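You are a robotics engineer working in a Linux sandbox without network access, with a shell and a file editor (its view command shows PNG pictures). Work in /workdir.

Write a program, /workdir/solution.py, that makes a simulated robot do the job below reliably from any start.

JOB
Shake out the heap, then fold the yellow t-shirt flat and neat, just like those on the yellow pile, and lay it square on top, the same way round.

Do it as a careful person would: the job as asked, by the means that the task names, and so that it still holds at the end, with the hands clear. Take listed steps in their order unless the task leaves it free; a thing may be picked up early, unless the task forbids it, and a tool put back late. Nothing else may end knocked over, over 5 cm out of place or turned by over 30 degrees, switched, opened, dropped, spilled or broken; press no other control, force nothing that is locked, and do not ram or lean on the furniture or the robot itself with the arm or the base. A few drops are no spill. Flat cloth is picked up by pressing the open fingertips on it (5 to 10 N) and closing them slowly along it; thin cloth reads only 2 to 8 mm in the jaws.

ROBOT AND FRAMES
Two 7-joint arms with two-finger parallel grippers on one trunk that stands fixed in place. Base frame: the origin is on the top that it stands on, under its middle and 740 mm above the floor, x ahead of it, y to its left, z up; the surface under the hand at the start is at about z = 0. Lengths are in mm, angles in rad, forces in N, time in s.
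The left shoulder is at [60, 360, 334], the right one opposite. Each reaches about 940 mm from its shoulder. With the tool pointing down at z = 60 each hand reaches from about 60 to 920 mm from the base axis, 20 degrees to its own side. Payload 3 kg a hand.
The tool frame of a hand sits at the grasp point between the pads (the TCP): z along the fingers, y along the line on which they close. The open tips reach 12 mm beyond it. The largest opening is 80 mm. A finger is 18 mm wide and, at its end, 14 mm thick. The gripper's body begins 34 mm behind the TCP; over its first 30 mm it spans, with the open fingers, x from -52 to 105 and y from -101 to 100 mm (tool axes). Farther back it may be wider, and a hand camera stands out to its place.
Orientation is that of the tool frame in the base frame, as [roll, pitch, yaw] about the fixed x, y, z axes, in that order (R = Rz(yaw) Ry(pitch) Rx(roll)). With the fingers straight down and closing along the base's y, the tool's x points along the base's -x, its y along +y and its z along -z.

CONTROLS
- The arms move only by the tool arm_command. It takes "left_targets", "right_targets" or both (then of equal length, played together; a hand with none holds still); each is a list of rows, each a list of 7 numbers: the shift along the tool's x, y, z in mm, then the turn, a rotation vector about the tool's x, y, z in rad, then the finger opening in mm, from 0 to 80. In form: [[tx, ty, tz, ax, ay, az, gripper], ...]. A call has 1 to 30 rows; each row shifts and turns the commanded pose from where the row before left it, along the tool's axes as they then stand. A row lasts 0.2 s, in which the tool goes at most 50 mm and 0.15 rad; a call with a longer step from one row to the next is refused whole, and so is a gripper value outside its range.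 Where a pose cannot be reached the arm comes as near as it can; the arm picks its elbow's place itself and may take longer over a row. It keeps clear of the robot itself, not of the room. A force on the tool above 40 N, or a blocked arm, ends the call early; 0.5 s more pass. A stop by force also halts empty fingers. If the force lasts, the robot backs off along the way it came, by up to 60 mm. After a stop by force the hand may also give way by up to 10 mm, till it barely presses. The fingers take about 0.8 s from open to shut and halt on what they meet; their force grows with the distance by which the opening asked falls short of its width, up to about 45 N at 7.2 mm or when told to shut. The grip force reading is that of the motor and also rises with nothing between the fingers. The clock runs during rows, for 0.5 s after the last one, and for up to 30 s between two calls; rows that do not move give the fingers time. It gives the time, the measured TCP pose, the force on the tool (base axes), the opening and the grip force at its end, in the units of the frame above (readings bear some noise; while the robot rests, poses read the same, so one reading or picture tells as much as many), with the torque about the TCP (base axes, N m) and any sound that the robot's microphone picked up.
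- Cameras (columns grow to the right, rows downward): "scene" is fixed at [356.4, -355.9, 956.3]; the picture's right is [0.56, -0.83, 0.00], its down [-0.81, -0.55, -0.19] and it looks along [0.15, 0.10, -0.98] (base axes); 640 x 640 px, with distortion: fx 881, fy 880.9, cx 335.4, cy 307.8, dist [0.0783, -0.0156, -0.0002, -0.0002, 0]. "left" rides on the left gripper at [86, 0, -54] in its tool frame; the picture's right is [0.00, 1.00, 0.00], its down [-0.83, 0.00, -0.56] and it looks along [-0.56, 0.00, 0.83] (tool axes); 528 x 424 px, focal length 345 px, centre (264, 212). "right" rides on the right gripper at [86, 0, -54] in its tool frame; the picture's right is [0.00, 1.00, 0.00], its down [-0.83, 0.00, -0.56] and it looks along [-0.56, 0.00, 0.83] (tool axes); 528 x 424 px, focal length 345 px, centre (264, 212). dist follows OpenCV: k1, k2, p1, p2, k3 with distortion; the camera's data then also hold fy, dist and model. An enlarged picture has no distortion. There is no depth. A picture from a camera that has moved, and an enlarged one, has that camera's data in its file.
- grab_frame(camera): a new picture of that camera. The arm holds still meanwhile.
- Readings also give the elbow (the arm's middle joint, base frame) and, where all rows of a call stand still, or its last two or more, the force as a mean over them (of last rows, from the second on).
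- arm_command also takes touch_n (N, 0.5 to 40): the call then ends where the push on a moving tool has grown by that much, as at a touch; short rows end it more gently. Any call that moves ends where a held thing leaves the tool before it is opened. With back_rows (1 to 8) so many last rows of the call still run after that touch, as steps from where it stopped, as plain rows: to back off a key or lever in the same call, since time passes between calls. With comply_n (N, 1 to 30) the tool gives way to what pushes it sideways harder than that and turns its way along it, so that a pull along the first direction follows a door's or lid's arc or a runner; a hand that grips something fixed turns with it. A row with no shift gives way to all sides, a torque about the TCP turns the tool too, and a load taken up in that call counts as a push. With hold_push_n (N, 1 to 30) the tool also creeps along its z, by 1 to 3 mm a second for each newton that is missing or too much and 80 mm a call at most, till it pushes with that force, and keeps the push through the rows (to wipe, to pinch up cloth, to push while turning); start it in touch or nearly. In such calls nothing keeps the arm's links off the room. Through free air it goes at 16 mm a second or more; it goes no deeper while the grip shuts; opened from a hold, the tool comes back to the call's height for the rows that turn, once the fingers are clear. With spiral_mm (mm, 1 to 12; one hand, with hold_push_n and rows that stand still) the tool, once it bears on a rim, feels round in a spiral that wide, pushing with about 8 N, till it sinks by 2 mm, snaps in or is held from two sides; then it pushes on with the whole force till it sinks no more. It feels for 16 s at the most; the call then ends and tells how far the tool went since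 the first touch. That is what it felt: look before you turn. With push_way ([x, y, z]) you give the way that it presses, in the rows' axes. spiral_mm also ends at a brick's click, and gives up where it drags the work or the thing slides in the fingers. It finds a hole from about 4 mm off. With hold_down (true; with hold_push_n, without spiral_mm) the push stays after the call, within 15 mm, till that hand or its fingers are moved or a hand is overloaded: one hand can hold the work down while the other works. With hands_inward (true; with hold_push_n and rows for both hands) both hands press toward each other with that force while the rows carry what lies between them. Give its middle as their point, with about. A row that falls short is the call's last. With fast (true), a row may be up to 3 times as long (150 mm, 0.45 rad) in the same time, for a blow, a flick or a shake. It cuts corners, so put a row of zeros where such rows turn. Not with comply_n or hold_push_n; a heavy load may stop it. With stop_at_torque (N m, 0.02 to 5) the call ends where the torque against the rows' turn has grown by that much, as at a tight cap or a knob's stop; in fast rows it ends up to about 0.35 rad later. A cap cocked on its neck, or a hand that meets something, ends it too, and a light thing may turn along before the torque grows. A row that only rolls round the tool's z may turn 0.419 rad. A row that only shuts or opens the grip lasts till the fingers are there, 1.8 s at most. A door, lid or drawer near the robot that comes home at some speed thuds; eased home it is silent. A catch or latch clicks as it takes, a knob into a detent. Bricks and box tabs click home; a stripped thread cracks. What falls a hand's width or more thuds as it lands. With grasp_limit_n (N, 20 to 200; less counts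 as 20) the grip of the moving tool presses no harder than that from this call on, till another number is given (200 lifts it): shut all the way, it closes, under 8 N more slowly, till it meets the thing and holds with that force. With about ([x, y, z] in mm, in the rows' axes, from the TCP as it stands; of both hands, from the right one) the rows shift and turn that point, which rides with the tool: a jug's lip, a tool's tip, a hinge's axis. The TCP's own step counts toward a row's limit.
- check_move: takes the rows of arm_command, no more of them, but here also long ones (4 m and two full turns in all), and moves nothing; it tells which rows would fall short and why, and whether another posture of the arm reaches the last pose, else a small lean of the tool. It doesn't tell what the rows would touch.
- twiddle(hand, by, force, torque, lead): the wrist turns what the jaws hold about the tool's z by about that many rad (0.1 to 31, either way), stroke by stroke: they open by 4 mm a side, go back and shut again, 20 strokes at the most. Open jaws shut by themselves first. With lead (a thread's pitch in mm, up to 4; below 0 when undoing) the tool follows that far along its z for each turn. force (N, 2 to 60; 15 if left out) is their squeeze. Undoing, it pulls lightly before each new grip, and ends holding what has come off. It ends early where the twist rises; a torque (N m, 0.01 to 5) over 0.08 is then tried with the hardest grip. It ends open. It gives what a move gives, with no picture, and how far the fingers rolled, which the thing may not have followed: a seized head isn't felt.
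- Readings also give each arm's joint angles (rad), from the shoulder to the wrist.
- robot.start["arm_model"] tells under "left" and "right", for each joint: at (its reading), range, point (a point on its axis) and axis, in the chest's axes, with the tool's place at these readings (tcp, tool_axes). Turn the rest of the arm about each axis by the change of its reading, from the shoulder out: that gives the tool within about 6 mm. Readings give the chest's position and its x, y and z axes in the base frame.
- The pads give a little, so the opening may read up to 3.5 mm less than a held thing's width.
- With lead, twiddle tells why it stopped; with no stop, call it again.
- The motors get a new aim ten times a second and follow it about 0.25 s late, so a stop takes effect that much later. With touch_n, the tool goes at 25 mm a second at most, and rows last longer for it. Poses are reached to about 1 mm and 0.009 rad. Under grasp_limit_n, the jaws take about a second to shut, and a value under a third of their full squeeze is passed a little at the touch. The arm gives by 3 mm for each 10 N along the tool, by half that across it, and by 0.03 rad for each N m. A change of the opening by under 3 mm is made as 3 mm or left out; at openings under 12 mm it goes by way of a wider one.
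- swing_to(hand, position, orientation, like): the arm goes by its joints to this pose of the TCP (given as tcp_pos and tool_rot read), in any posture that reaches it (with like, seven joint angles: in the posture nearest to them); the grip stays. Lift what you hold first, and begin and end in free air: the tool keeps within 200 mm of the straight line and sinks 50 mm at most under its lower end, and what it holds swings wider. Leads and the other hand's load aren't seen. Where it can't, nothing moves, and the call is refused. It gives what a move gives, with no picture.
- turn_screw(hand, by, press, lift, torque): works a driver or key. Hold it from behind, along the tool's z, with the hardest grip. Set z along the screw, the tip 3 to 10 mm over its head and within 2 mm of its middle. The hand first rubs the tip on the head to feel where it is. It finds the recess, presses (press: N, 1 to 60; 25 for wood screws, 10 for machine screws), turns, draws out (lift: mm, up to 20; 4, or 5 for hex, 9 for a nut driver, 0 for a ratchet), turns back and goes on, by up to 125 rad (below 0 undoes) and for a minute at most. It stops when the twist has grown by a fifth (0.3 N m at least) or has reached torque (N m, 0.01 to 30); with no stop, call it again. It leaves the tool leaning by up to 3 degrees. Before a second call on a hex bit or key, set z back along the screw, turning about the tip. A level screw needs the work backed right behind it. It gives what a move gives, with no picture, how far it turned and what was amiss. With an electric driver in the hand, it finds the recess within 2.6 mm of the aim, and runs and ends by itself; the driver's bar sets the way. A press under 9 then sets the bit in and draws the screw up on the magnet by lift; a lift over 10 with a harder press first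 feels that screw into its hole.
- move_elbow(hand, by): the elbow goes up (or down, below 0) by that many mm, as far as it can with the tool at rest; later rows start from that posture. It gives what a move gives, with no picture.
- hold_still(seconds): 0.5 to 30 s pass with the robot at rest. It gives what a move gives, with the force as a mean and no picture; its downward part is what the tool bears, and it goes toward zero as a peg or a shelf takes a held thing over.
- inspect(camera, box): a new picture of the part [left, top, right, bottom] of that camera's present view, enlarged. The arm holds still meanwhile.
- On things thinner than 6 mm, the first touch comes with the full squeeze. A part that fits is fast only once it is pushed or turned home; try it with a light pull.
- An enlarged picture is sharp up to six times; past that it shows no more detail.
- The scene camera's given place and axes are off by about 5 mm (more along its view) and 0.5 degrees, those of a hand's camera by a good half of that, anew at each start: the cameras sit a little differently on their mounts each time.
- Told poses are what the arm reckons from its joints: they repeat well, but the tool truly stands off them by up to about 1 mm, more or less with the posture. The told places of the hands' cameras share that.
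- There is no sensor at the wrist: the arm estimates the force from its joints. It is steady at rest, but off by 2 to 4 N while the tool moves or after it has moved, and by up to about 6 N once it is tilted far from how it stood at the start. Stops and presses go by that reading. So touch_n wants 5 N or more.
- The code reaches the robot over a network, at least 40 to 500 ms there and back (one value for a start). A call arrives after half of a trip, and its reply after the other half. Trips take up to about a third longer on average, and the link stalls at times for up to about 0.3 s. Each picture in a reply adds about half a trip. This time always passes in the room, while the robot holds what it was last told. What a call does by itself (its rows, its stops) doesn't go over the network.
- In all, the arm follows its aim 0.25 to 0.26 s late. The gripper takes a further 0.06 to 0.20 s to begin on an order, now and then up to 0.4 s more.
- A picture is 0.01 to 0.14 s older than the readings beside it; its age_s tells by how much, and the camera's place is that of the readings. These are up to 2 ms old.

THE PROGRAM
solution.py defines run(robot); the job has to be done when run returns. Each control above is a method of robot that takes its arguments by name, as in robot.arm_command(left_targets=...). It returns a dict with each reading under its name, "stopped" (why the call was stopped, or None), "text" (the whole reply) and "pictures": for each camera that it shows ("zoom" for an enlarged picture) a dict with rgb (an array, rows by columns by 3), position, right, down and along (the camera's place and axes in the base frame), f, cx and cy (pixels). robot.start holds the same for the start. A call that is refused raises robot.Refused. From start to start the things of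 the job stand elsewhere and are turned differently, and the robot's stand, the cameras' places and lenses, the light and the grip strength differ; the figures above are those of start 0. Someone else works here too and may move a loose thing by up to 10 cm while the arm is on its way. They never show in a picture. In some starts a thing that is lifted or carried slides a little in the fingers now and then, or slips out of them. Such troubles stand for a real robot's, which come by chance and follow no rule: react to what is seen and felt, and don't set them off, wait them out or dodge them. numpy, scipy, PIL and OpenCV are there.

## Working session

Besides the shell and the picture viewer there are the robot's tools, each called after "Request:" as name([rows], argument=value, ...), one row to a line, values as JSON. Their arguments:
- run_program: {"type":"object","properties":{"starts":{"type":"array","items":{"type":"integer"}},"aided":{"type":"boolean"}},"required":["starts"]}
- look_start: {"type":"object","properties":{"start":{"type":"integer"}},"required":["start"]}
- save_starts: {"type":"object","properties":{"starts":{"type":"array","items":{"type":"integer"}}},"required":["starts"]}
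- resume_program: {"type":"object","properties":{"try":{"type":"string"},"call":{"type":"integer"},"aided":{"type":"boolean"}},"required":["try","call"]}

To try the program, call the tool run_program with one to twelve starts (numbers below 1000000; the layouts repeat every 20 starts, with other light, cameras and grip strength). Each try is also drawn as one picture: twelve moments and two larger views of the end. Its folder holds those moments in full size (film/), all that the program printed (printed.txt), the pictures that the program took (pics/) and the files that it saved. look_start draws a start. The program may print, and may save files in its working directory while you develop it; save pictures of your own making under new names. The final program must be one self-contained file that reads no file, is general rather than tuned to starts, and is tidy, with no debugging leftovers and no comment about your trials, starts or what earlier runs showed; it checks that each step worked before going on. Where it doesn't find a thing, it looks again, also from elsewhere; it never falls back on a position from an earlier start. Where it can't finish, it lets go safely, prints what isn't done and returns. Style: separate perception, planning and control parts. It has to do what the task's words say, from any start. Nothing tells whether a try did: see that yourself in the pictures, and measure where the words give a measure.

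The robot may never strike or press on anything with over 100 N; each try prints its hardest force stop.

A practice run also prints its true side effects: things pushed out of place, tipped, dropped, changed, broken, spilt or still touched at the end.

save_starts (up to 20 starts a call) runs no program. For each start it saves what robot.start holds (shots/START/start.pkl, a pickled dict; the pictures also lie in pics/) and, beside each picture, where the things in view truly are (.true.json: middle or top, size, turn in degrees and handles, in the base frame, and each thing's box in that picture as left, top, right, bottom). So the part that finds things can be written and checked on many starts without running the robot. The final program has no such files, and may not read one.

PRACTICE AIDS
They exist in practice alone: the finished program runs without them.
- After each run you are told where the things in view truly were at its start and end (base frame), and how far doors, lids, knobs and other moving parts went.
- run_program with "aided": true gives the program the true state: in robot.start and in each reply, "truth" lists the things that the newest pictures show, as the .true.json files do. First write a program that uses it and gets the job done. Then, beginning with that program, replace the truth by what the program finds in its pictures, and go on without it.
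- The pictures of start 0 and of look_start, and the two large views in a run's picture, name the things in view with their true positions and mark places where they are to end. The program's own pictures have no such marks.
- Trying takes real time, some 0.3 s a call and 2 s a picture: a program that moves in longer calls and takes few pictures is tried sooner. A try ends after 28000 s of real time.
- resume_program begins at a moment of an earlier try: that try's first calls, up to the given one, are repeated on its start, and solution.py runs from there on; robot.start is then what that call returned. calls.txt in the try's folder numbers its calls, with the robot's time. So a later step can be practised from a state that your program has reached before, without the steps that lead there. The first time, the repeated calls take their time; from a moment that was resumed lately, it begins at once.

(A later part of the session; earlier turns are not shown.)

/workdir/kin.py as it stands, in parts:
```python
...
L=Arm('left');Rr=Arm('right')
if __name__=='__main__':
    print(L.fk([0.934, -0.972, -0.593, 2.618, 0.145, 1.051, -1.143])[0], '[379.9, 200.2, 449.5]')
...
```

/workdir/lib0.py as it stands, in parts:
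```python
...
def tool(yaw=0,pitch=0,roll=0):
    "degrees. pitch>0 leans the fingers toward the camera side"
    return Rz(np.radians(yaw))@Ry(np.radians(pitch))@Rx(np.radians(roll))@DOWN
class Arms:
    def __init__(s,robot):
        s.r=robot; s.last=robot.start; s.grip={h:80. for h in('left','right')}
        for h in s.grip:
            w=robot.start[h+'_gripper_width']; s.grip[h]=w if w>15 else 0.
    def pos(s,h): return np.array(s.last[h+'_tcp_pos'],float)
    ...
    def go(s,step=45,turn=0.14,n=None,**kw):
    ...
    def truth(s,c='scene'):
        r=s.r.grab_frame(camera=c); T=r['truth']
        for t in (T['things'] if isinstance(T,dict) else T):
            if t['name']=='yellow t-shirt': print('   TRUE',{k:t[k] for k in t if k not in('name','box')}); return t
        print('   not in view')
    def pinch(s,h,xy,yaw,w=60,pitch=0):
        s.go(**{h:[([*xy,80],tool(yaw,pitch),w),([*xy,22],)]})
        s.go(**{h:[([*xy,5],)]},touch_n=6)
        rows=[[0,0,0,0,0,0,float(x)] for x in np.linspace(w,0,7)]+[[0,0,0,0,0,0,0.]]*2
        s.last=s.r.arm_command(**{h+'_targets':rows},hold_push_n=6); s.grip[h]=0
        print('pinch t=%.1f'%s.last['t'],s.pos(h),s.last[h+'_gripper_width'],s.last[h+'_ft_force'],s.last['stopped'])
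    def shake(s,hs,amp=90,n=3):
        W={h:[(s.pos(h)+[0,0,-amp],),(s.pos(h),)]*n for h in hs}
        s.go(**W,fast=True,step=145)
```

Request:
run_program(starts=[1,2], aided=true)

```text
start 1: the program ran to its end; ended at 33 s after 17 calls; force stops 0; side effects: none; picture: runs/005_start1/film.png
truly, at the start (base frame, mm): yellow t-shirt middle [307.0, -355.0, 35.0], its own corners (two of the hem, then the upper outer ends) [[263.0, -348.0, 1.0], [313.0, -328.0, 2.0], [423.0, -345.0, 1.0], [268.0, -413.0, 1.0]], the middle of its top edge [337.0, -355.0, 56.0], 18% lying open; caddy leaflet middle [624.0, 35.0, 133.0], turned -90.0 degrees; checked cloth middle [545.0, -604.0, 18.0], its own corners [[558.0, -573.0, 1.0], [454.0, -569.0, 37.0], [487.0, -541.0, 25.0], [600.0, -737.0, 6.0]], 30% lying open; folded yellow t-shirt middle [241.0, -606.0, 31.0], turned -86.0 degrees; folded yellow t-shirt middle [254.0, -600.0, 10.0], turned -89.0 degrees
truly, at the end (base frame, mm): yellow t-shirt middle [340.0, -156.0, 28.0], its own corners (two of the hem, then the upper outer ends) [[317.0, -351.0, 12.0], [416.0, -273.0, 15.0], [371.0, -99.0, 1.0], [363.0, -225.0, 17.0]], the middle of its top edge [363.0, -63.0, 40.0], 23% lying open
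2]
right_gripper_width: 60.0
right_grip_force: 0.1
right_joint angles: [-0.855, -0.244, 1.26, 3.032, 0.892, 0.295, -1.25]
right_elbow: [84.8, -269.0, 646.8]
right hand out of reach, approached as far as the arm can: row 7 (row 7: the arm would meet the other arm; short by 10.0 mm and 0.017 rad)
right joints allow a turn about the tool's z of: [0.698, -2.269]
chest position: [-0.1, -0.2, 334.0]
chest axes: [[1.0, 0.0, 0.0], [0.0, 1.0, 0.0], [0.0, 0.0, 1.0]]
t=22.4 real 4.1 {'right': ([336.0, -329.0, 86.0], 60.0, [1.4, -0.8, 1.4])} None []
SHORT right 81.84761467606046 t: 22.4
left_tcp_pos: [329.8, -130.8, 222.0]
left_tool_rot: [-3.14, 0.353, 2.096]
left_ft_force: [1.7, -0.5, 1.4]
left_wrist_torque: [0.07, 0.12, -0.08]
left_gripper_width: 5.2
left_grip_force: 42.0
left_joint angles: [0.731, 0.087, 0.328, 2.409, -0.103, 0.298, 0.101]
left_elbow: [121.0, 270.0, 642.0]
right_tcp_pos: [335.8, -328.9, 86.5]
right_tool_rot: [-3.14, -0.004, -2.366]
right_ft_force: [1.4, -0.8, 1.4]
right_wrist_torque: [0.15, 0.11, -0.06]
right_gripper_width: 60.0
right_grip_force: 0.1
right_joint angles: [-0.86, -0.236, 1.262, 3.032, 0.887, 0.286, -1.248]
right_elbow: [88.0, -271.1, 647.0]
right hand out of reach, approached as far as the arm can: row 1 (row 1: the arm would meet the other arm; short by 40.0 mm and 0.0 rad)
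right joints allow a turn about the tool's z of: [0.698, -2.269]
chest position: [-0.1, -0.2, 334.0]
chest axes: [[1.0, 0.0, 0.0], [0.0, 1.0, 0.0], [0.0, 0.0, 1.0]]
pinch t=25.0 [ 335.9 -328.5   82.6] 0.0 [0.5, -0.2, 1.9] None
t=26.7 real 13.2 {'left': ([330.0, -131.0, 222.0], 80.0, [1.8, -0.5, 1.9])} None []
t=30.5 real 5.3 {'left': ([401.0, 250.0, 451.0], 80.0, [1.0, 0.8, 0.3]), 'right': ([350.0, -131.0, 700.0], 0.0, [-1.7, -0.4, -0.2])} None []
t=32.4 real 2.7 {'right': ([350.0, -131.0, 700.0], 0.0, [-1.0, -1.7, 0.3])} None []
   TRUE {'centre': [340.0, -156.0, 28.0], 'corners': [[309.0, -36.0, 49.0], [308.0, -350.0, 6.0], [416.0, -273.0, 15.0], [377.0, -38.0, 15.0]], 'top_z': 95.0, 'own_corners': [[317.0, -351.0, 12.0], [416.0, -273.0, 15.0], [371.0, -99.0, 1.0], [363.0, -225.0, 17.0]], 'lies_open': 0.23, 'neck': [363.0, -63.0, 40.0]}
   TRUE {'centre': [340.0, -156.0, 28.0], 'corners': [[309.0, -36.0, 49.0], [308.0, -350.0, 6.0], [416.0, -273.0, 15.0], [377.0, -38.0, 15.0]], 'top_z': 95.0, 'own_corners': [[317.0, -351.0, 12.0], [416.0, -273.0, 15.0], [371.0, -99.0, 1.0], [363.0, -225.0, 17.0]], 'lies_open': 0.23, 'neck': [363.0, -63.0, 40.0]}
lowest 2 698.9

start 2: the program crashed; ended at 0 s after 1 calls; force stops 0; side effects: none; picture: runs/005_start2/film.png
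truly, at the start (base frame, mm): yellow t-shirt middle [311.0, -352.0, 32.0], its own corners (two of the hem, then the upper outer ends) [[316.0, -431.0, 1.0], [307.0, -359.0, 1.0], [409.0, -302.0, 1.0], [234.0, -407.0, 1.0]], the middle of its top edge [333.0, -268.0, 5.0], 20% lying open; caddy leaflet middle [624.0, 35.0, 133.0], turned -90.0 degrees; folded yellow t-shirt middle [252.0, -580.0, 31.0], turned -83.0 degrees; folded yellow t-shirt middle [264.0, -570.0, 10.0], turned -86.0 degrees
truly, at the end (base frame, mm): yellow t-shirt middle [311.0, -352.0, 32.0], its own corners (two of the hem, then the upper outer ends) [[316.0, -431.0, 1.0], [307.0, -359.0, 1.0], [409.0, -302.0, 1.0], [234.0, -407.0, 1.0]], the middle of its top edge [333.0, -268.0, 5.0], 20% lying open; caddy leaflet middle [624.0, 35.0, 133.0], turned -90.0 degrees; folded yellow t-shirt middle [252.0, -580.0, 31.0], turned -83.0 degrees; folded yellow t-shirt middle [264.0, -570.0, 10.0], turned -86.0 degrees
Traceback (most recent call last):
  File "solution.py", line 65, in run
    A.go(left=[([420,-50,400],tool(-45)),([320,-350,200],tool(-60))],right=[([400,-650,400],tool(0)),([400,-650,400],tool(0))])
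    ~~~~^^^^^^^^^^^^^^^^^^^^^^^^^^^^^^^^^^^^^^^^^^^^^^^^^^^^^^^^^^^^^^^^^^^^^^^^^^^^^^^^^^^^^^^^^^^^^^^^^^^^^^^^^^^^^^^^^^^^^^^
  File "solution.py", line 40, in go
    s.last=s.r.arm_command(**{h+'_targets':rows[h][i:i+30] for h in W},**kw)
           ~~~~~~~~~~~~~~~^^^^^^^^^^^^^^^^^^^^^^^^^^^^^^^^^^^^^^^^^^^^^^^^^^
Refused: 80.2 is not a number from 0 to 80
```

```bash
cd /workdir; ls -la --time-style=full-iso runs/*/printed.txt
```

```text
-rw-r--r-- 1 agent agent 4895 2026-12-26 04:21:21.792427628 +0000 runs/003_start1/printed.txt
-rw-r--r-- 1 agent agent 1989 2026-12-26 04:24:16.080427628 +0000 runs/004_start1/printed.txt
-rw-r--r-- 1 agent agent 4724 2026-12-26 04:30:50.832427628 +0000 runs/005_start1/printed.txt
-rw-r--r-- 1 agent agent  973 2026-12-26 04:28:21.488427628 +0000 runs/005_start2/printed.txt
```

View /workdir/runs/005_start1/film.png

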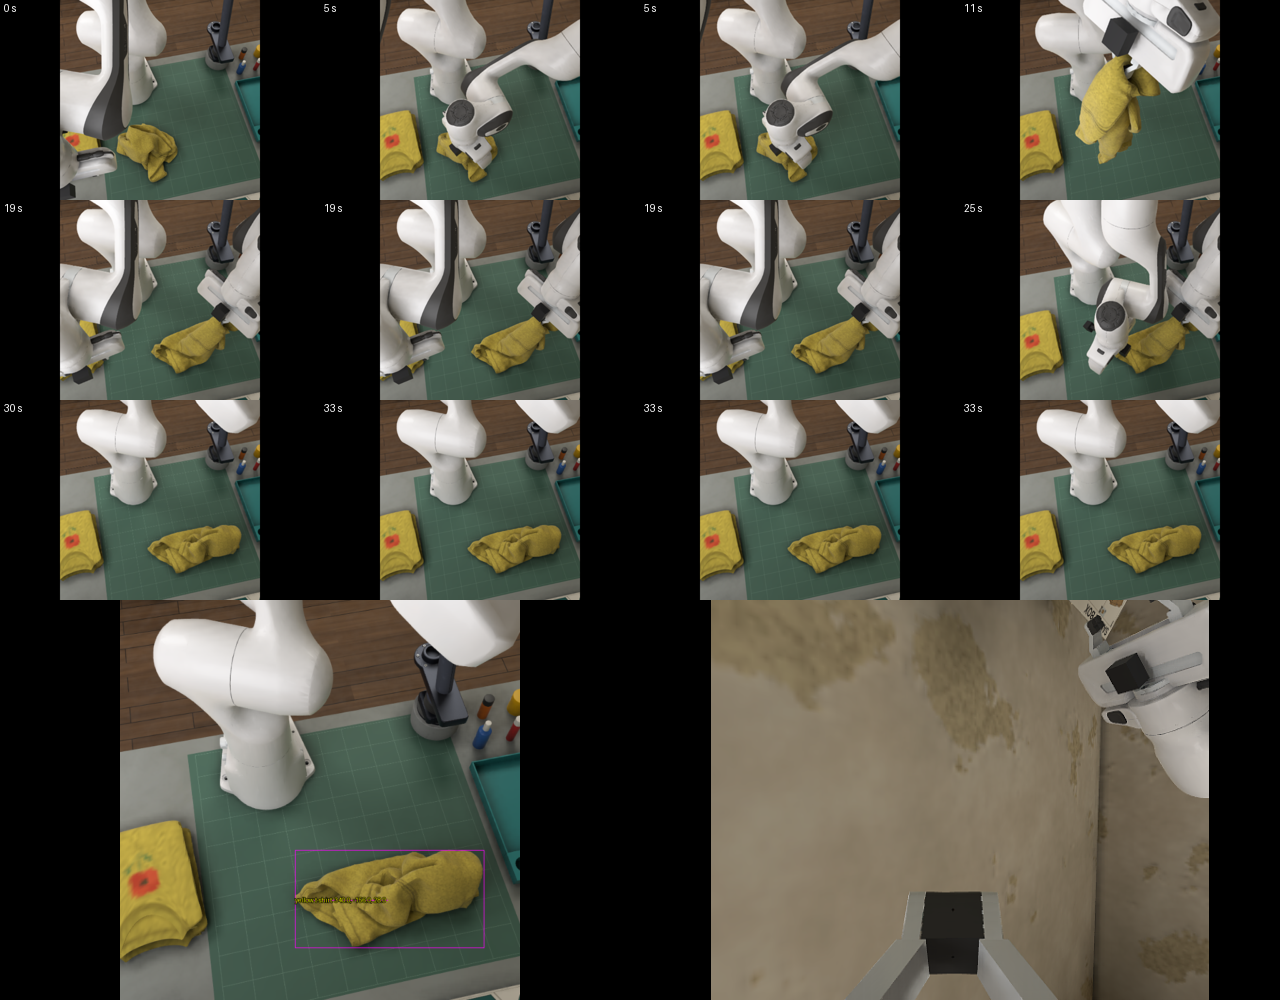

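```bash
cd /workdir; head -30 runs/005_start1/printed.txt | cut -c1-420; cat runs/005_start1/calls.txt; ls runs/005_start1/pics
```

```text
t=3.8 real 3.1 {'left': ([320.0, -350.0, 200.0], 80.0, [1.8, -1.4, 0.5]), 'right': ([399.0, -650.0, 400.0], 80.0, [0.5, -0.1, -1.4])} None []
t=5.1 real 4.3 {'left': ([320.0, -350.0, 70.0], 80.0, [1.4, 0.7, 0.9])} None []
t=8.1 real 17.7 {'left': ([320.0, -350.0, 70.0], 5.0, [0.8, 0.6, 2.1])} None []
t=11.5 real 21.2 {'left': ([359.0, -301.0, 600.0], 5.0, [0.2, 0.7, -0.4]), 'right': ([381.0, -650.0, 451.0], 80.0, [0.8, -0.5, -0.8])} None []
t=14.3 real 17.5 {'left': ([359.0, -302.0, 600.0], 5.2, [1.8, -0.6, 1.6])} None []
   TRUE {'centre': [368.0, -324.0, 463.0], 'corners': [[309.0, -320.0, 274.0], [364.0, -406.0, 407.0], [432.0, -333.0, 389.0], [388.0, -244.0, 549.0]], 'top_z': 624.0, 'own_corners': [[327.0, -344.0, 248.0], [414.0, -358.0, 297.0], [422.0, -282.0, 461.0], [391.0, -384.0, 409.0]], 'lies_open': 0.1, 'neck': [375.0, -317.0, 587.0]}
lowest 0 351.5
t=18.9 real 24.3 {'left': ([330.0, -131.0, 222.0], 5.2, [1.7, -1.5, -0.5]), 'right': ([399.0, -501.0, 299.0], 80.0, [0.8, -1.5, -0.4])} None []
   TRUE {'centre': [341.0, -181.0, 99.0], 'corners': [[311.0, -95.0, 218.0], [324.0, -342.0, 7.0], [416.0, -274.0, 13.0], [357.0, -69.0, 177.0]], 'top_z': 247.0, 'own_corners': [[333.0, -337.0, 6.0], [416.0, -274.0, 13.0], [384.0, -116.0, 78.0], [366.0, -221.0, 32.0]], 'lies_open': 0.18, 'neck': [346.0, -144.0, 206.0]}
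   TRUE {'centre': [341.0, -181.0, 99.0], 'corners': [[311.0, -95.0, 218.0], [324.0, -342.0, 7.0], [416.0, -274.0, 13.0], [358.0, -69.0, 177.0]], 'top_z': 247.0, 'own_corners': [[333.0, -337.0, 6.0], [416.0, -274.0, 13.0], [385.0, -118.0, 79.0], [366.0, -222.0, 32.0]], 'lies_open': 0.18, 'neck': [346.0, -144.0, 206.0]}
t=21.6 real 15.9 {'right': ([336.0, -329.0, 87.0], 60.0, [0.7, -0.9, 1.0])} None []
SHORT right 65.80913920779864 t: 21.6
left_tcp_pos: [329.7, -130.7, 222.1]
left_tool_rot: [-3.14, 0.353, 2.096]
left_ft_force: [1.9, -0.6, 1.5]
left_wrist_torque: [0.08, 0.14, -0.09]
left_gripper_width: 5.2
left_grip_force: 41.9
left_joint angles: [0.731, 0.087, 0.328, 2.41, -0.103, 0.298, 0.101]
left_elbow: [121.0, 270.0, 642.0]
right_tcp_pos: [335.5, -328.8, 87.4]
right_tool_rot: [-3.138, -0.004, -2.366]
right_ft_force: [0.7, -0.9, 1.0]
right_wrist_torque: [0.08, 0.03, -0.02]
right_gripper_width: 60.0
right_grip_force: 0.1
right_joint angles: [-0.855, -0.244, 1.26, 3.032, 0.892, 0.295, -1.25]
right_elbow: [84.8, -269.0, 646.8]
right hand out of reach, approached as far as the arm can: row 7 (row 7: the arm would meet the other arm; short by 10.0 mm and 0.017 rad)
right joints allow a turn about the tool's z of: [0.698, -2.269]
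1 3.8 s arm_command
2 5.1 s arm_command
3 8.1 s arm_command
4 11.5 s arm_command
5 14.3 s arm_command
6 14.5 s grab_frame
7 18.9 s arm_command
8 18.9 s grab_frame
9 19.1 s grab_frame
10 21.6 s arm_command
11 22.4 s arm_command
12 25.0 s arm_command
13 26.7 s arm_command
14 30.5 s arm_command
15 32.4 s arm_command
16 32.5 s grab_frame
17 32.6 s grab_frame
000_left.json
000_left.png
000_right.json
000_right.png
000_scene.json
000_scene.png
008_right.json
008_right.png
011_right.json
011_right.png
012_scene.json
012_scene.png
021_left.json
021_left.png
022_scene.json
022_scene.png
```

```bash
cd /workdir; sed -i 's/s.grip\[h\]=w if w>15 else 0\./s.grip[h]=min(w,80.) if w>15 else 0./' lib0.py; cat > e1.py <<'EOF'
def low(A,h,cam):
    t=A.truth(cam); C=np.array(t['own_corners']); i=C[:,2].argmin(); L=A.pos(h)[2]-C[i,2]
    print('lowest',i,L); return i,L
def run(robot):
    A=Arms(robot)
    A.go(left=[([420,-50,400],tool(-45)),([320,-350,200],tool(-60))],right=[([420,-650,400],tool(0)),([420,-650,400],tool(0))])
    A.go(left=[([320,-350,70],)])
    A.go(left=[([320,-350,69],None,0)],n=5)
    A.go(left=[([320,-350,250],),([400,-250,560],tool(-60,-30))],right=[([420,-650,400],),([420,-650,400],tool(70,-30))])
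    A.shake(['left'])
    i,L=low(A,'left','right')
    A.go(left=[([430,-380,L+10],),([400,-80,max(L-170,150)],tool(-60,-20))],right=[([420,-650,400],),([430,-480,280],tool(45))])
    t=A.truth('right'); A.truth('scene'); C=np.array(t['own_corners'])
    d=A.pos('left')[:2]-C[i,:2]; d/=np.linalg.norm(d)
    A.pinch('right',C[i,:2]+15*d,np.degrees(np.arctan2(d[1],d[0])))
    A.go(left=[(A.pos('left')+[0,0,1],None,80)],n=3)
    A.go(right=[([430,-330,300],),([400,-200,660],tool(40,-50))],left=[([400,50,400],),([400,250,450],tool(-80,-50))])
    A.shake(['right'])
    i,L=low(A,'right','left')
    A.go(right=[([400,-100,L+10],),([450,-450,L-220],tool(20,-20))],left=[([400,250,450],),([400,0,280],tool(-80))])
    t=A.truth('left'); A.truth('scene'); C=np.array(t['own_corners'])
    d=A.pos('right')[:2]-C[i,:2]; d/=np.linalg.norm(d)
    A.pinch('left',C[i,:2]+15*d,np.degrees(np.arctan2(d[1],d[0])))
    A.go(left=[([420,-30,480],tool(-45,-20))],right=[([420,-430,480],tool(20,-20))])
    A.go(left=[([420,200,480],)],touch_n=5)
    A.truth('scene')
    A.shake(['left','right'])
    A.truth('scene')
EOF
cat lib0.py e1.py > solution.py
```

```text
(no output)
```

Request:
run_program(starts=[0,1,2,3], aided=true)

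```text
start 0: the program ran to its end; ended at 74 s after 27 calls; force stops 0; side effects: poppy tee is still touched; picture: runs/006_start0/film.png
truly, at the start (base frame, mm): yellow t-shirt middle [333.0, -354.0, 35.0], its own corners (two of the hem, then the upper outer ends) [[377.0, -362.0, 1.0], [327.0, -382.0, 2.0], [218.0, -364.0, 1.0], [373.0, -297.0, 1.0]], the middle of its top edge [304.0, -354.0, 56.0], 18% lying open; caddy leaflet middle [624.0, 35.0, 133.0], turned -90.0 degrees; checked cloth middle [545.0, -604.0, 18.0], its own corners [[558.0, -573.0, 1.0], [454.0, -569.0, 37.0], [487.0, -541.0, 25.0], [600.0, -737.0, 6.0]], 30% lying open
truly, at the end (base frame, mm): yellow t-shirt middle [435.0, -165.0, 404.0], its own corners (two of the hem, then the upper outer ends) [[402.0, -437.0, 472.0], [416.0, -198.0, 318.0], [411.0, 127.0, 477.0], [446.0, -273.0, 223.0]], the middle of its top edge [429.0, -41.0, 307.0], 17% lying open; caddy leaflet middle [624.0, 35.0, 133.0], turned -90.0 degrees
6.1]
left joints allow a turn about the tool's z of: [4.014, -2.967]
chest position: [0.0, -0.0, 333.8]
chest axes: [[1.0, 0.0, 0.0], [0.0, 1.0, 0.0], [0.0, 0.0, 1.0]]
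stopped in row 1 (left hand): the force on the tool changed by as much as was asked; the commanded pose now lies on the row's line, as far along as the tool got
pinch t=60.7 [ 364.8 -106.    14.2] 3.7 [1.9, -1.4, 5.8] None
t=64.4 real 23.3 {'left': ([422.0, -28.0, 477.0], 3.7, [0.9, -1.1, 0.6]), 'right': ([421.0, -431.0, 480.0], 3.1, [0.8, -0.1, -2.6])} None []
t=71.4 real 37.3 {'left': ([420.0, 116.0, 477.0], 3.7, [1.1, -4.6, -0.3])} stopped in row 5 (left hand): the force on the tool changed by as much as was asked; the commanded pose now lies on the row's line, as far along as the tool got []
t: 71.4
left_tcp_pos: [419.8, 116.2, 477.2]
left_tool_rot: [-3.14, 0.346, 2.358]
left_ft_force: [1.1, -4.6, -0.3]
left_wrist_torque: [0.04, 0.1, -0.15]
left_gripper_width: 3.7
left_grip_force: 45.4
left_joint angles: [0.251, -0.62, 0.251, 2.368, 0.284, 1.058, -0.403]
left_elbow: [-59.9, 370.2, 638.0]
right_tcp_pos: [420.6, -429.1, 479.3]
right_tool_rot: [3.138, 0.353, -2.791]
right_ft_force: [0.7, 4.9, -2.2]
right_wrist_torque: [0.17, 0.0, -0.08]
right_gripper_width: 3.1
right_grip_force: 13.5
right_joint angles: [-0.784, -0.852, 0.337, 2.457, 0.545, 1.304, -0.974]
right_elbow: [-53.0, -209.1, 601.1]
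left joints allow a turn about the tool's z of: [4.189, -2.967]
chest position: [0.0, -0.0, 333.8]
chest axes: [[1.0, 0.0, 0.0], [0.0, 1.0, 0.0], [0.0, 0.0, 1.0]]
stopped in row 5 (left hand): the force on the tool changed by as much as was asked; the commanded pose now lies on the row's line, as far along as the tool got
   TRUE {'centre': [434.0, -165.0, 404.0], 'corners': [[410.0, 127.0, 477.0], [402.0, -437.0, 471.0], [443.0, -429.0, 475.0], [433.0, 104.0, 470.0]], 'top_z': 490.0, 'own_corners': [[402.0, -437.0, 471.0], [413.0, -198.0, 320.0], [410.0, 127.0, 477.0], [448.0, -270.0, 224.0]], 'lies_open': 0.17, 'neck': [440.0, -39.0, 308.0]}
t=73.8 real 13.0 {'left': ([420.0, 116.0, 478.0], 3.7, [1.0, -5.4, -1.0]), 'right': ([420.0, -429.0, 480.0], 3.1, [1.0, 3.6, -1.6])} None []
   TRUE {'centre': [435.0, -165.0, 404.0], 'corners': [[411.0, 127.0, 477.0], [402.0, -437.0, 472.0], [443.0, -427.0, 477.0], [434.0, 104.0, 471.0]], 'top_z': 490.0, 'own_corners': [[402.0, -437.0, 472.0], [421.0, -198.0, 318.0], [411.0, 127.0, 477.0], [448.0, -273.0, 222.0]], 'lies_open': 0.17, 'neck': [429.0, -40.0, 306.0]}

start 1: the program ran to its end; ended at 63 s after 27 calls; force stops 1, the hardest at 40 N; side effects: poppy tee is still touched; picture: runs/006_start1/film.png
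truly, at the start (base frame, mm): yellow t-shirt middle [307.0, -355.0, 35.0], its own corners (two of the hem, then the upper outer ends) [[263.0, -348.0, 1.0], [313.0, -328.0, 2.0], [423.0, -345.0, 1.0], [268.0, -413.0, 1.0]], the middle of its top edge [337.0, -355.0, 56.0], 18% lying open; caddy leaflet middle [624.0, 35.0, 133.0], turned -90.0 degrees; checked cloth middle [545.0, -604.0, 18.0], its own corners [[558.0, -573.0, 1.0], [454.0, -569.0, 37.0], [487.0, -541.0, 25.0], [600.0, -737.0, 6.0]], 30% lying open; folded yellow t-shirt middle [241.0, -606.0, 31.0], turned -86.0 degrees; folded yellow t-shirt middle [254.0, -600.0, 10.0], turned -89.0 degrees
truly, at the end (base frame, mm): yellow t-shirt middle [425.0, 184.0, 375.0], its own corners (two of the hem, then the upper outer ends) [[482.0, 150.0, 153.0], [507.0, 157.0, 319.0], [430.0, 206.0, 456.0], [486.0, 167.0, 423.0]], the middle of its top edge [420.0, 254.0, 377.0], 11% lying open
77.0, -334.0, 20.0], [433.0, -291.0, 27.0], [450.0, -81.0, 1.0], [445.0, -199.0, 17.0]], 'lies_open': 0.28, 'neck': [413.0, -11.0, 30.0]}
t=38.6 real 7.0 {'left': ([450.0, -96.0, 24.0], 60.0, [1.1, -0.4, 4.6])} None []
t=39.7 real 8.5 {'left': ([451.0, -97.0, 22.0], 60.0, [1.1, 1.5, 5.9])} stopped in row 1 (left hand): the force on the tool changed by as much as was asked; the commanded pose now lies on the row's line, as far along as the tool got []
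t: 39.7
left_tcp_pos: [450.8, -96.9, 21.8]
left_tool_rot: [-3.136, 0.002, 1.567]
left_ft_force: [1.1, 1.5, 5.9]
left_wrist_torque: [-0.08, 0.3, -0.03]
left_gripper_width: 60.0
left_grip_force: 0.4
left_joint angles: [0.653, 0.686, 0.199, 1.979, -0.253, 0.503, -0.545]
left_elbow: [259.1, 188.0, 527.0]
right_tcp_pos: [450.7, -450.1, 439.6]
right_tool_rot: [-3.135, 0.345, -2.788]
right_ft_force: [1.6, -0.1, 0.0]
right_wrist_torque: [0.15, 0.1, -0.09]
right_gripper_width: 0.0
right_grip_force: 32.4
right_joint angles: [-0.422, -0.679, 0.094, 2.505, 0.312, 1.059, -0.812]
right_elbow: [-58.9, -298.1, 631.9]
left joints allow a turn about the tool's z of: [3.491, -3.316]
chest position: [-0.1, -0.2, 334.0]
chest axes: [[1.0, 0.0, 0.0001], [0.0, 1.0, 0.0], [-0.0001, 0.0, 1.0]]
stops so far: 1, the hardest at 40 N
stopped in row 1 (left hand): the force on the tool changed by as much as was asked; the commanded pose now lies on the row's line, as far along as the tool got
pinch t=47.5 [450.  -96.9  21.6] 6.2 [-0.8, 0.3, 5.1] None
t=50.2 real 28.0 {'left': ([422.0, -30.0, 478.0], 6.0, [1.3, -1.5, 2.1]), 'right': ([420.0, -430.0, 480.0], 0.0, [-0.1, -0.6, -0.4])} None []
t=60.0 real 61.7 {'left': ([418.0, 200.0, 480.0], 6.0, [1.2, -0.5, 0.1])} None []
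   TRUE {'centre': [427.0, 182.0, 378.0], 'corners': [[331.0, 192.0, 394.0], [467.0, 109.0, 399.0], [520.0, 165.0, 323.0], [430.0, 269.0, 430.0]], 'top_z': 495.0, 'own_corners': [[501.0, 149.0, 160.0], [518.0, 155.0, 327.0], [430.0, 206.0, 456.0], [490.0, 169.0, 431.0]], 'lies_open': 0.11, 'neck': [418.0, 252.0, 378.0]}
t=62.6 real 15.5 {'left': ([419.0, 199.0, 480.0], 6.0, [1.8, 1.1, 2.2]), 'right': ([420.0, -430.0, 479.0], 0.0, [1.7, -0.4, -0.5])} None []
   TRUE {'centre': [425.0, 184.0, 375.0], 'corners': [[335.0, 192.0, 386.0], [451.0, 107.0, 394.0], [510.0, 167.0, 315.0], [431.0, 270.0, 430.0]], 'top_z': 494.0, 'own_corners': [[480.0, 152.0, 153.0], [506.0, 157.0, 319.0], [430.0, 206.0, 456.0], [486.0, 167.0, 423.0]], 'lies_open': 0.11, 'neck': [423.0, 254.0, 378.0]}

start 2: the program ran to its end; ended at 68 s after 27 calls; force stops 0; side effects: poppy tee is still touched; picture: runs/006_start2/film.png
truly, at the start (base frame, mm): yellow t-shirt middle [311.0, -352.0, 32.0], its own corners (two of the hem, then the upper outer ends) [[316.0, -431.0, 1.0], [307.0, -359.0, 1.0], [409.0, -302.0, 1.0], [234.0, -407.0, 1.0]], the middle of its top edge [333.0, -268.0, 5.0], 20% lying open; caddy leaflet middle [624.0, 35.0, 133.0], turned -90.0 degrees; folded yellow t-shirt middle [252.0, -580.0, 31.0], turned -83.0 degrees; folded yellow t-shirt middle [264.0, -570.0, 10.0], turned -86.0 degrees
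truly, at the end (base frame, mm): yellow t-shirt middle [435.0, -276.0, 442.0], its own corners (two of the hem, then the upper outer ends) [[444.0, -225.0, 288.0], [415.0, 13.0, 464.0], [426.0, -275.0, 312.0], [386.0, -442.0, 446.0]], the middle of its top edge [402.0, -441.0, 454.0], 15% lying open; caddy leaflet middle [624.0, 35.0, 133.0], turned -90.0 degrees
.0, -388.0, 619.1]
left joints allow a turn about the tool's z of: [3.84, -2.967]
chest position: [0.2, 0.0, 333.8]
chest axes: [[1.0, 0.0, 0.0], [0.0, 1.0, 0.0], [0.0, 0.0, 1.0]]
stopped in row 1 (left hand): the force on the tool changed by as much as was asked; the commanded pose now lies on the row's line, as far along as the tool got
pinch t=59.0 [ 417.7 -195.3   15.7] 3.8 [-0.3, 0.8, 6.1] None
t=62.7 real 34.5 {'left': ([420.0, -31.0, 477.0], 3.8, [-0.6, 0.2, -0.8]), 'right': ([421.0, -431.0, 481.0], 6.8, [0.9, 0.4, -0.2])} None []
t=65.4 real 20.2 {'left': ([420.0, 9.0, 477.0], 3.8, [-1.7, -2.8, -1.6])} stopped in row 2 (left hand): the force on the tool changed by as much as was asked; the commanded pose now lies on the row's line, as far along as the tool got []
t: 65.4
left_tcp_pos: [420.2, 8.9, 477.1]
left_tool_rot: [-3.138, 0.349, 2.349]
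left_ft_force: [-1.7, -2.8, -1.6]
left_wrist_torque: [-0.15, -0.26, 0.0]
left_gripper_width: 3.8
left_grip_force: 7.1
left_joint angles: [0.396, -0.41, 0.319, 2.208, 0.188, 0.983, -0.157]
left_elbow: [0.1, 356.9, 655.1]
right_tcp_pos: [420.8, -428.1, 479.7]
right_tool_rot: [3.138, 0.347, -2.793]
right_ft_force: [0.9, 3.4, -0.4]
right_wrist_torque: [-0.07, 0.25, 0.2]
right_gripper_width: 7.2
right_grip_force: 18.0
right_joint angles: [-0.548, -0.806, 0.188, 2.47, 0.394, 1.232, -0.838]
right_elbow: [-79.1, -257.1, 611.0]
left joints allow a turn about the tool's z of: [4.363, -2.793]
chest position: [0.2, 0.0, 333.8]
chest axes: [[1.0, 0.0, 0.0], [0.0, 1.0, 0.0], [0.0, 0.0, 1.0]]
stopped in row 2 (left hand): the force on the tool changed by as much as was asked; the commanded pose now lies on the row's line, as far along as the tool got
   TRUE {'centre': [435.0, -276.0, 442.0], 'corners': [[384.0, -448.0, 455.0], [457.0, -424.0, 497.0], [430.0, 1.0, 479.0], [413.0, 19.0, 467.0]], 'top_z': 509.0, 'own_corners': [[444.0, -224.0, 289.0], [415.0, 13.0, 464.0], [426.0, -276.0, 314.0], [387.0, -442.0, 446.0]], 'lies_open': 0.16, 'neck': [402.0, -441.0, 453.0]}
t=67.7 real 15.2 {'left': ([420.0, 9.0, 477.0], 3.8, [-1.5, -3.7, -1.4]), 'right': ([420.0, -428.0, 479.0], 7.2, [0.7, 4.2, -0.4])} None []
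   TRUE {'centre': [435.0, -276.0, 442.0], 'corners': [[383.0, -448.0, 455.0], [456.0, -423.0, 499.0], [430.0, 0.0, 479.0], [412.0, 18.0, 467.0]], 'top_z': 507.0, 'own_corners': [[442.0, -224.0, 288.0], [415.0, 13.0, 464.0], [426.0, -276.0, 312.0], [386.0, -442.0, 446.0]], 'lies_open': 0.15, 'neck': [402.0, -441.0, 454.0]}

start 3: the program ran to its end; ended at 62 s after 27 calls; force stops 0; side effects: poppy tee is still touched; picture: runs/006_start3/film.png
truly, at the start (base frame, mm): yellow t-shirt middle [329.0, -358.0, 32.0], its own corners (two of the hem, then the upper outer ends) [[325.0, -279.0, 1.0], [334.0, -351.0, 1.0], [231.0, -407.0, 1.0], [406.0, -303.0, 1.0]], the middle of its top edge [307.0, -442.0, 5.0], 20% lying open; caddy leaflet middle [624.0, 35.0, 133.0], turned -90.0 degrees; folded yellow t-shirt middle [220.0, -592.0, 31.0], turned -90.0 degrees; folded yellow t-shirt middle [230.0, -589.0, 10.0], turned -92.0 degrees; checked cloth middle [545.0, -604.0, 18.0], its own corners [[558.0, -573.0, 1.0], [454.0, -569.0, 37.0], [487.0, -541.0, 25.0], [600.0, -737.0, 6.0]], 30% lying open
truly, at the end (base frame, mm): yellow t-shirt middle [431.0, -301.0, 465.0], its own corners (two of the hem, then the upper outer ends) [[413.0, -18.0, 461.0], [467.0, -231.0, 314.0], [386.0, -482.0, 429.0], [437.0, -407.0, 462.0]], the middle of its top edge [379.0, -424.0, 462.0], 16% lying open; caddy leaflet middle [624.0, 35.0, 133.0], turned -90.0 degrees
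418.6, -422.8, 480.2]
right_tool_rot: [3.135, 0.344, -2.785]
right_ft_force: [-0.8, 20.1, 0.9]
right_wrist_torque: [-0.14, -0.23, 0.24]
right_gripper_width: 14.5
right_grip_force: 21.6
right_joint angles: [-0.836, -0.874, 0.377, 2.45, 0.578, 1.342, -0.995]
right_elbow: [-47.0, -196.0, 596.0]
left joints allow a turn about the tool's z of: [3.665, -2.618]
right joints allow a turn about the tool's z of: [3.491, -4.014]
chest position: [0.1, 0.1, 334.2]
chest axes: [[1.0, 0.0, 0.0], [0.0, 1.0, 0.0], [0.0, 0.0, 1.0]]
t=59.4 real 17.6 {'left': ([418.0, -23.0, 479.0], 4.4, [-0.8, -13.9, -0.9])} stopped in row 1 (left hand): the force on the tool changed by as much as was asked; the commanded pose now lies on the row's line, as far along as the tool got []
t: 59.4
left_tcp_pos: [417.9, -23.2, 478.9]
left_tool_rot: [-3.134, 0.349, 2.337]
left_ft_force: [-0.8, -13.9, -0.9]
left_wrist_torque: [-0.03, -0.35, -0.28]
left_gripper_width: 4.4
left_grip_force: 21.8
left_joint angles: [0.435, -0.342, 0.335, 2.143, 0.155, 0.977, -0.098]
left_elbow: [18.9, 349.1, 658.0]
right_tcp_pos: [417.3, -416.4, 480.4]
right_tool_rot: [3.14, 0.344, -2.775]
right_ft_force: [-0.1, 15.0, 0.7]
right_wrist_torque: [0.01, -0.13, 0.18]
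right_gripper_width: 12.8
right_grip_force: 20.1
right_joint angles: [-0.824, -0.888, 0.379, 2.457, 0.578, 1.344, -0.991]
right_elbow: [-51.1, -194.9, 593.0]
left joints allow a turn about the tool's z of: [3.665, -2.793]
chest position: [0.1, 0.1, 334.2]
chest axes: [[1.0, 0.0, 0.0], [0.0, 1.0, 0.0], [0.0, 0.0, 1.0]]
stopped in row 1 (left hand): the force on the tool changed by as much as was asked; the commanded pose now lies on the row's line, as far along as the tool got
   TRUE {'centre': [430.0, -301.0, 466.0], 'corners': [[369.0, -467.0, 443.0], [398.0, -489.0, 441.0], [422.0, -13.0, 462.0], [407.0, -7.0, 479.0]], 'top_z': 523.0, 'own_corners': [[412.0, -19.0, 461.0], [454.0, -235.0, 317.0], [384.0, -485.0, 433.0], [437.0, -407.0, 463.0]], 'lies_open': 0.15, 'neck': [378.0, -423.0, 462.0]}
t=61.4 real 17.2 {'left': ([419.0, -23.0, 478.0], 4.4, [-0.8, -15.7, -1.7]), 'right': ([417.0, -416.0, 480.0], 12.8, [0.4, 15.7, 2.4])} None []
   TRUE {'centre': [431.0, -301.0, 465.0], 'corners': [[371.0, -467.0, 440.0], [400.0, -488.0, 439.0], [423.0, -13.0, 461.0], [408.0, -7.0, 479.0]], 'top_z': 524.0, 'own_corners': [[413.0, -18.0, 461.0], [466.0, -231.0, 314.0], [387.0, -483.0, 429.0], [437.0, -407.0, 463.0]], 'lies_open': 0.15, 'neck': [379.0, -424.0, 462.0]}
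```

```bash
cd /workdir; ls -la --time-style=full-iso runs/006*/printed.txt
```

```text
-rw-r--r-- 1 agent agent 7825 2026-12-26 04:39:55.700427628 +0000 runs/006_start0/printed.txt
-rw-r--r-- 1 agent agent 6893 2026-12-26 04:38:51.428427628 +0000 runs/006_start1/printed.txt
-rw-r--r-- 1 agent agent 7823 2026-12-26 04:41:43.340427628 +0000 runs/006_start2/printed.txt
-rw-r--r-- 1 agent agent 9601 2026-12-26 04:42:13.340427628 +0000 runs/006_start3/printed.txt
```

```bash
cd /workdir; cat > mont.py <<'EOF'
import sys,glob,cv2,numpy as np,os
def tile(files,cols,size,out,gain=1.25):
    ims=[]
    for f in files:
        im=cv2.imread(f); h,w=im.shape[:2]; k=min(size[0]/w,size[1]/h)
        im=cv2.resize(im,(int(w*k),int(h*k)),interpolation=cv2.INTER_AREA if k<1 else cv2.INTER_CUBIC)
        t=np.zeros((size[1],size[0],3),'u1'); t[:im.shape[0],:im.shape[1]]=np.clip(im*gain,0,255)
        p=f.split('/'); cv2.putText(t,(p[1].split('start')[-1] if len(p)>2 else '')+':'+p[-1][:-4],(3,15),0,0.5,(255,0,255),1 if size[0]<300 else 2)
        ims.append(t)
    while len(ims)%cols: ims.append(np.zeros_like(ims[0]))
    cv2.imwrite(out,np.vstack([np.hstack(ims[i:i+cols]) for i in range(0,len(ims),cols)]))
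if __name__=='__main__':
    cols=int(sys.argv[1]); s=[int(x) for x in sys.argv[2].split('x')]; s=s*2 if len(s)==1 else s
    files=[f for f in sys.argv[3:] if '/000_' not in f]
    tile(files,cols,s,'view/a.png'); print(len(files))
EOF
python3 mont.py 9 220x200 runs/006_start*/pics/*.png; grep -h "lowest\|pinch" runs/006*/printed.txt; grep -n "stopped in\|40 N" runs/006_start1/printed.txt | cut -c1-300
```

```text
32
lowest 0 350.1
pinch t=32.7 [ 485.9 -260.9   14.9] 3.1 [0.2, -1.8, 5.9] None
lowest 2 475.5
pinch t=60.7 [ 364.8 -106.    14.2] 3.7 [1.9, -1.4, 5.8] None
lowest 0 349.4
pinch t=24.5 [ 364.2 -325.7   12.3] 40.0 [0.7, -0.6, 1.2] stopped in row 3 (right hand): the force on the tool passed its limit at 40 N (the readings are from after the stop); the commanded pose is now the measured one
lowest 2 659.2
pinch t=47.5 [450.  -96.9  21.6] 6.2 [-0.8, 0.3, 5.1] None
lowest 2 269.5
pinch t=30.0 [ 423.7 -206.4   22.5] 9.1 [-0.5, -1.0, 7.0] None
lowest 1 281.70000000000005
pinch t=59.0 [ 417.7 -195.3   15.7] 3.8 [-0.3, 0.8, 6.1] None
lowest 3 257.9
pinch t=29.5 [ 432.  -181.4   18. ] 13.7 [-0.2, -0.6, 6.7] None
lowest 0 280.29999999999995
pinch t=54.6 [ 432.4 -215.6   16.1] 4.2 [1.1, -0.3, 6.9] None
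12:t=23.2 real 8.2 {'right': ([365.0, -327.0, 12.0], 60.0, [0.0, -0.7, 3.3])} stopped in row 1 (right hand): the force on the tool changed by as much as was asked; the commanded pose now lies on the row's line, as far along as the tool got []
33:stopped in row 1 (right hand): the force on the tool changed by as much as was asked; the commanded pose now lies on the row's line, as far along as the tool got
34:pinch t=24.5 [ 364.2 -325.7   12.3] 40.0 [0.7, -0.6, 1.2] stopped in row 3 (right hand): the force on the tool passed its limit at 40 N (the readings are from after the stop); the commanded pose is now the measured one
44:t=39.7 real 8.5 {'left': ([451.0, -97.0, 22.0], 60.0, [1.1, 1.5, 5.9])} stopped in row 1 (left hand): the force on the tool changed by as much as was asked; the commanded pose now lies on the row's line, as far along as the tool got []
65:stops so far: 1, the hardest at 40 N
66:stopped in row 1 (left hand): the force on the tool changed by as much as was asked; the commanded pose now lies on the row's line, as far along as the tool got
```

View /workdir/view/a.png

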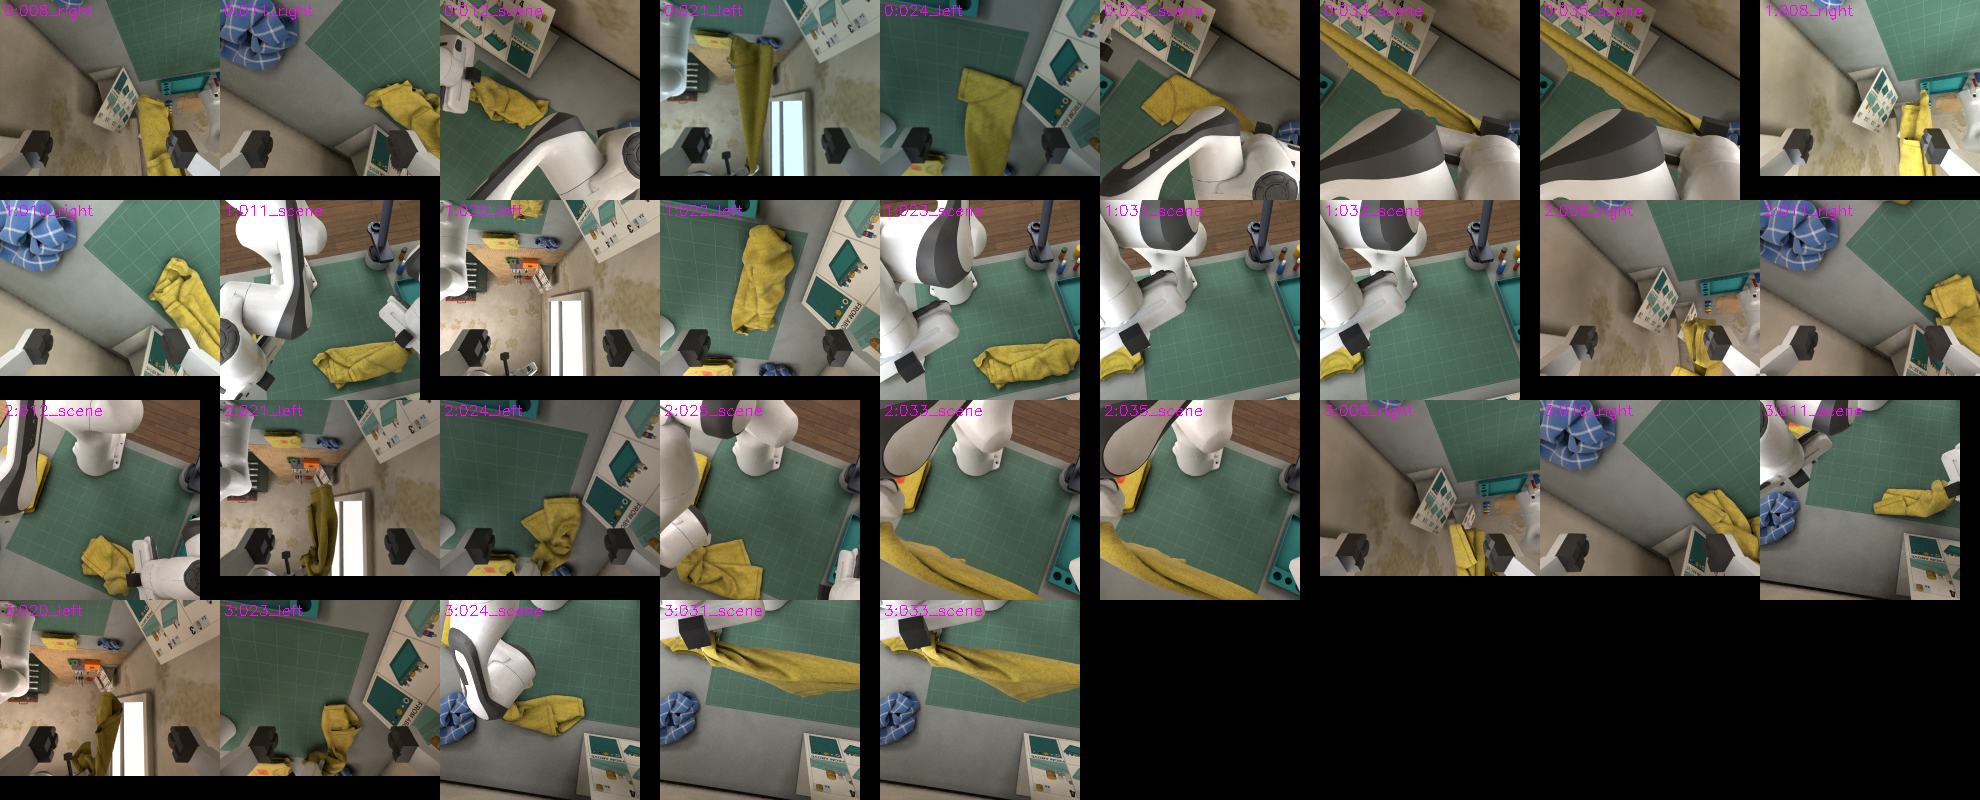

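```bash
cd /workdir; python3 mont.py 3 660x530 runs/006_start0/pics/02[14]_left.png runs/006_start0/pics/025_scene.png runs/006_start2/pics/024_left.png runs/006_start1/pics/010_right.png runs/006_start3/pics/023_left.png; ls runs/006_start1/film
```

```text
6
00_0s.png
01_9s.png
02_15s.png
03_20s.png
04_26s.png
05_32s.png
06_36s.png
07_47s.png
08_60s.png
09_60s.png
10_63s.png
11_63s.png
```

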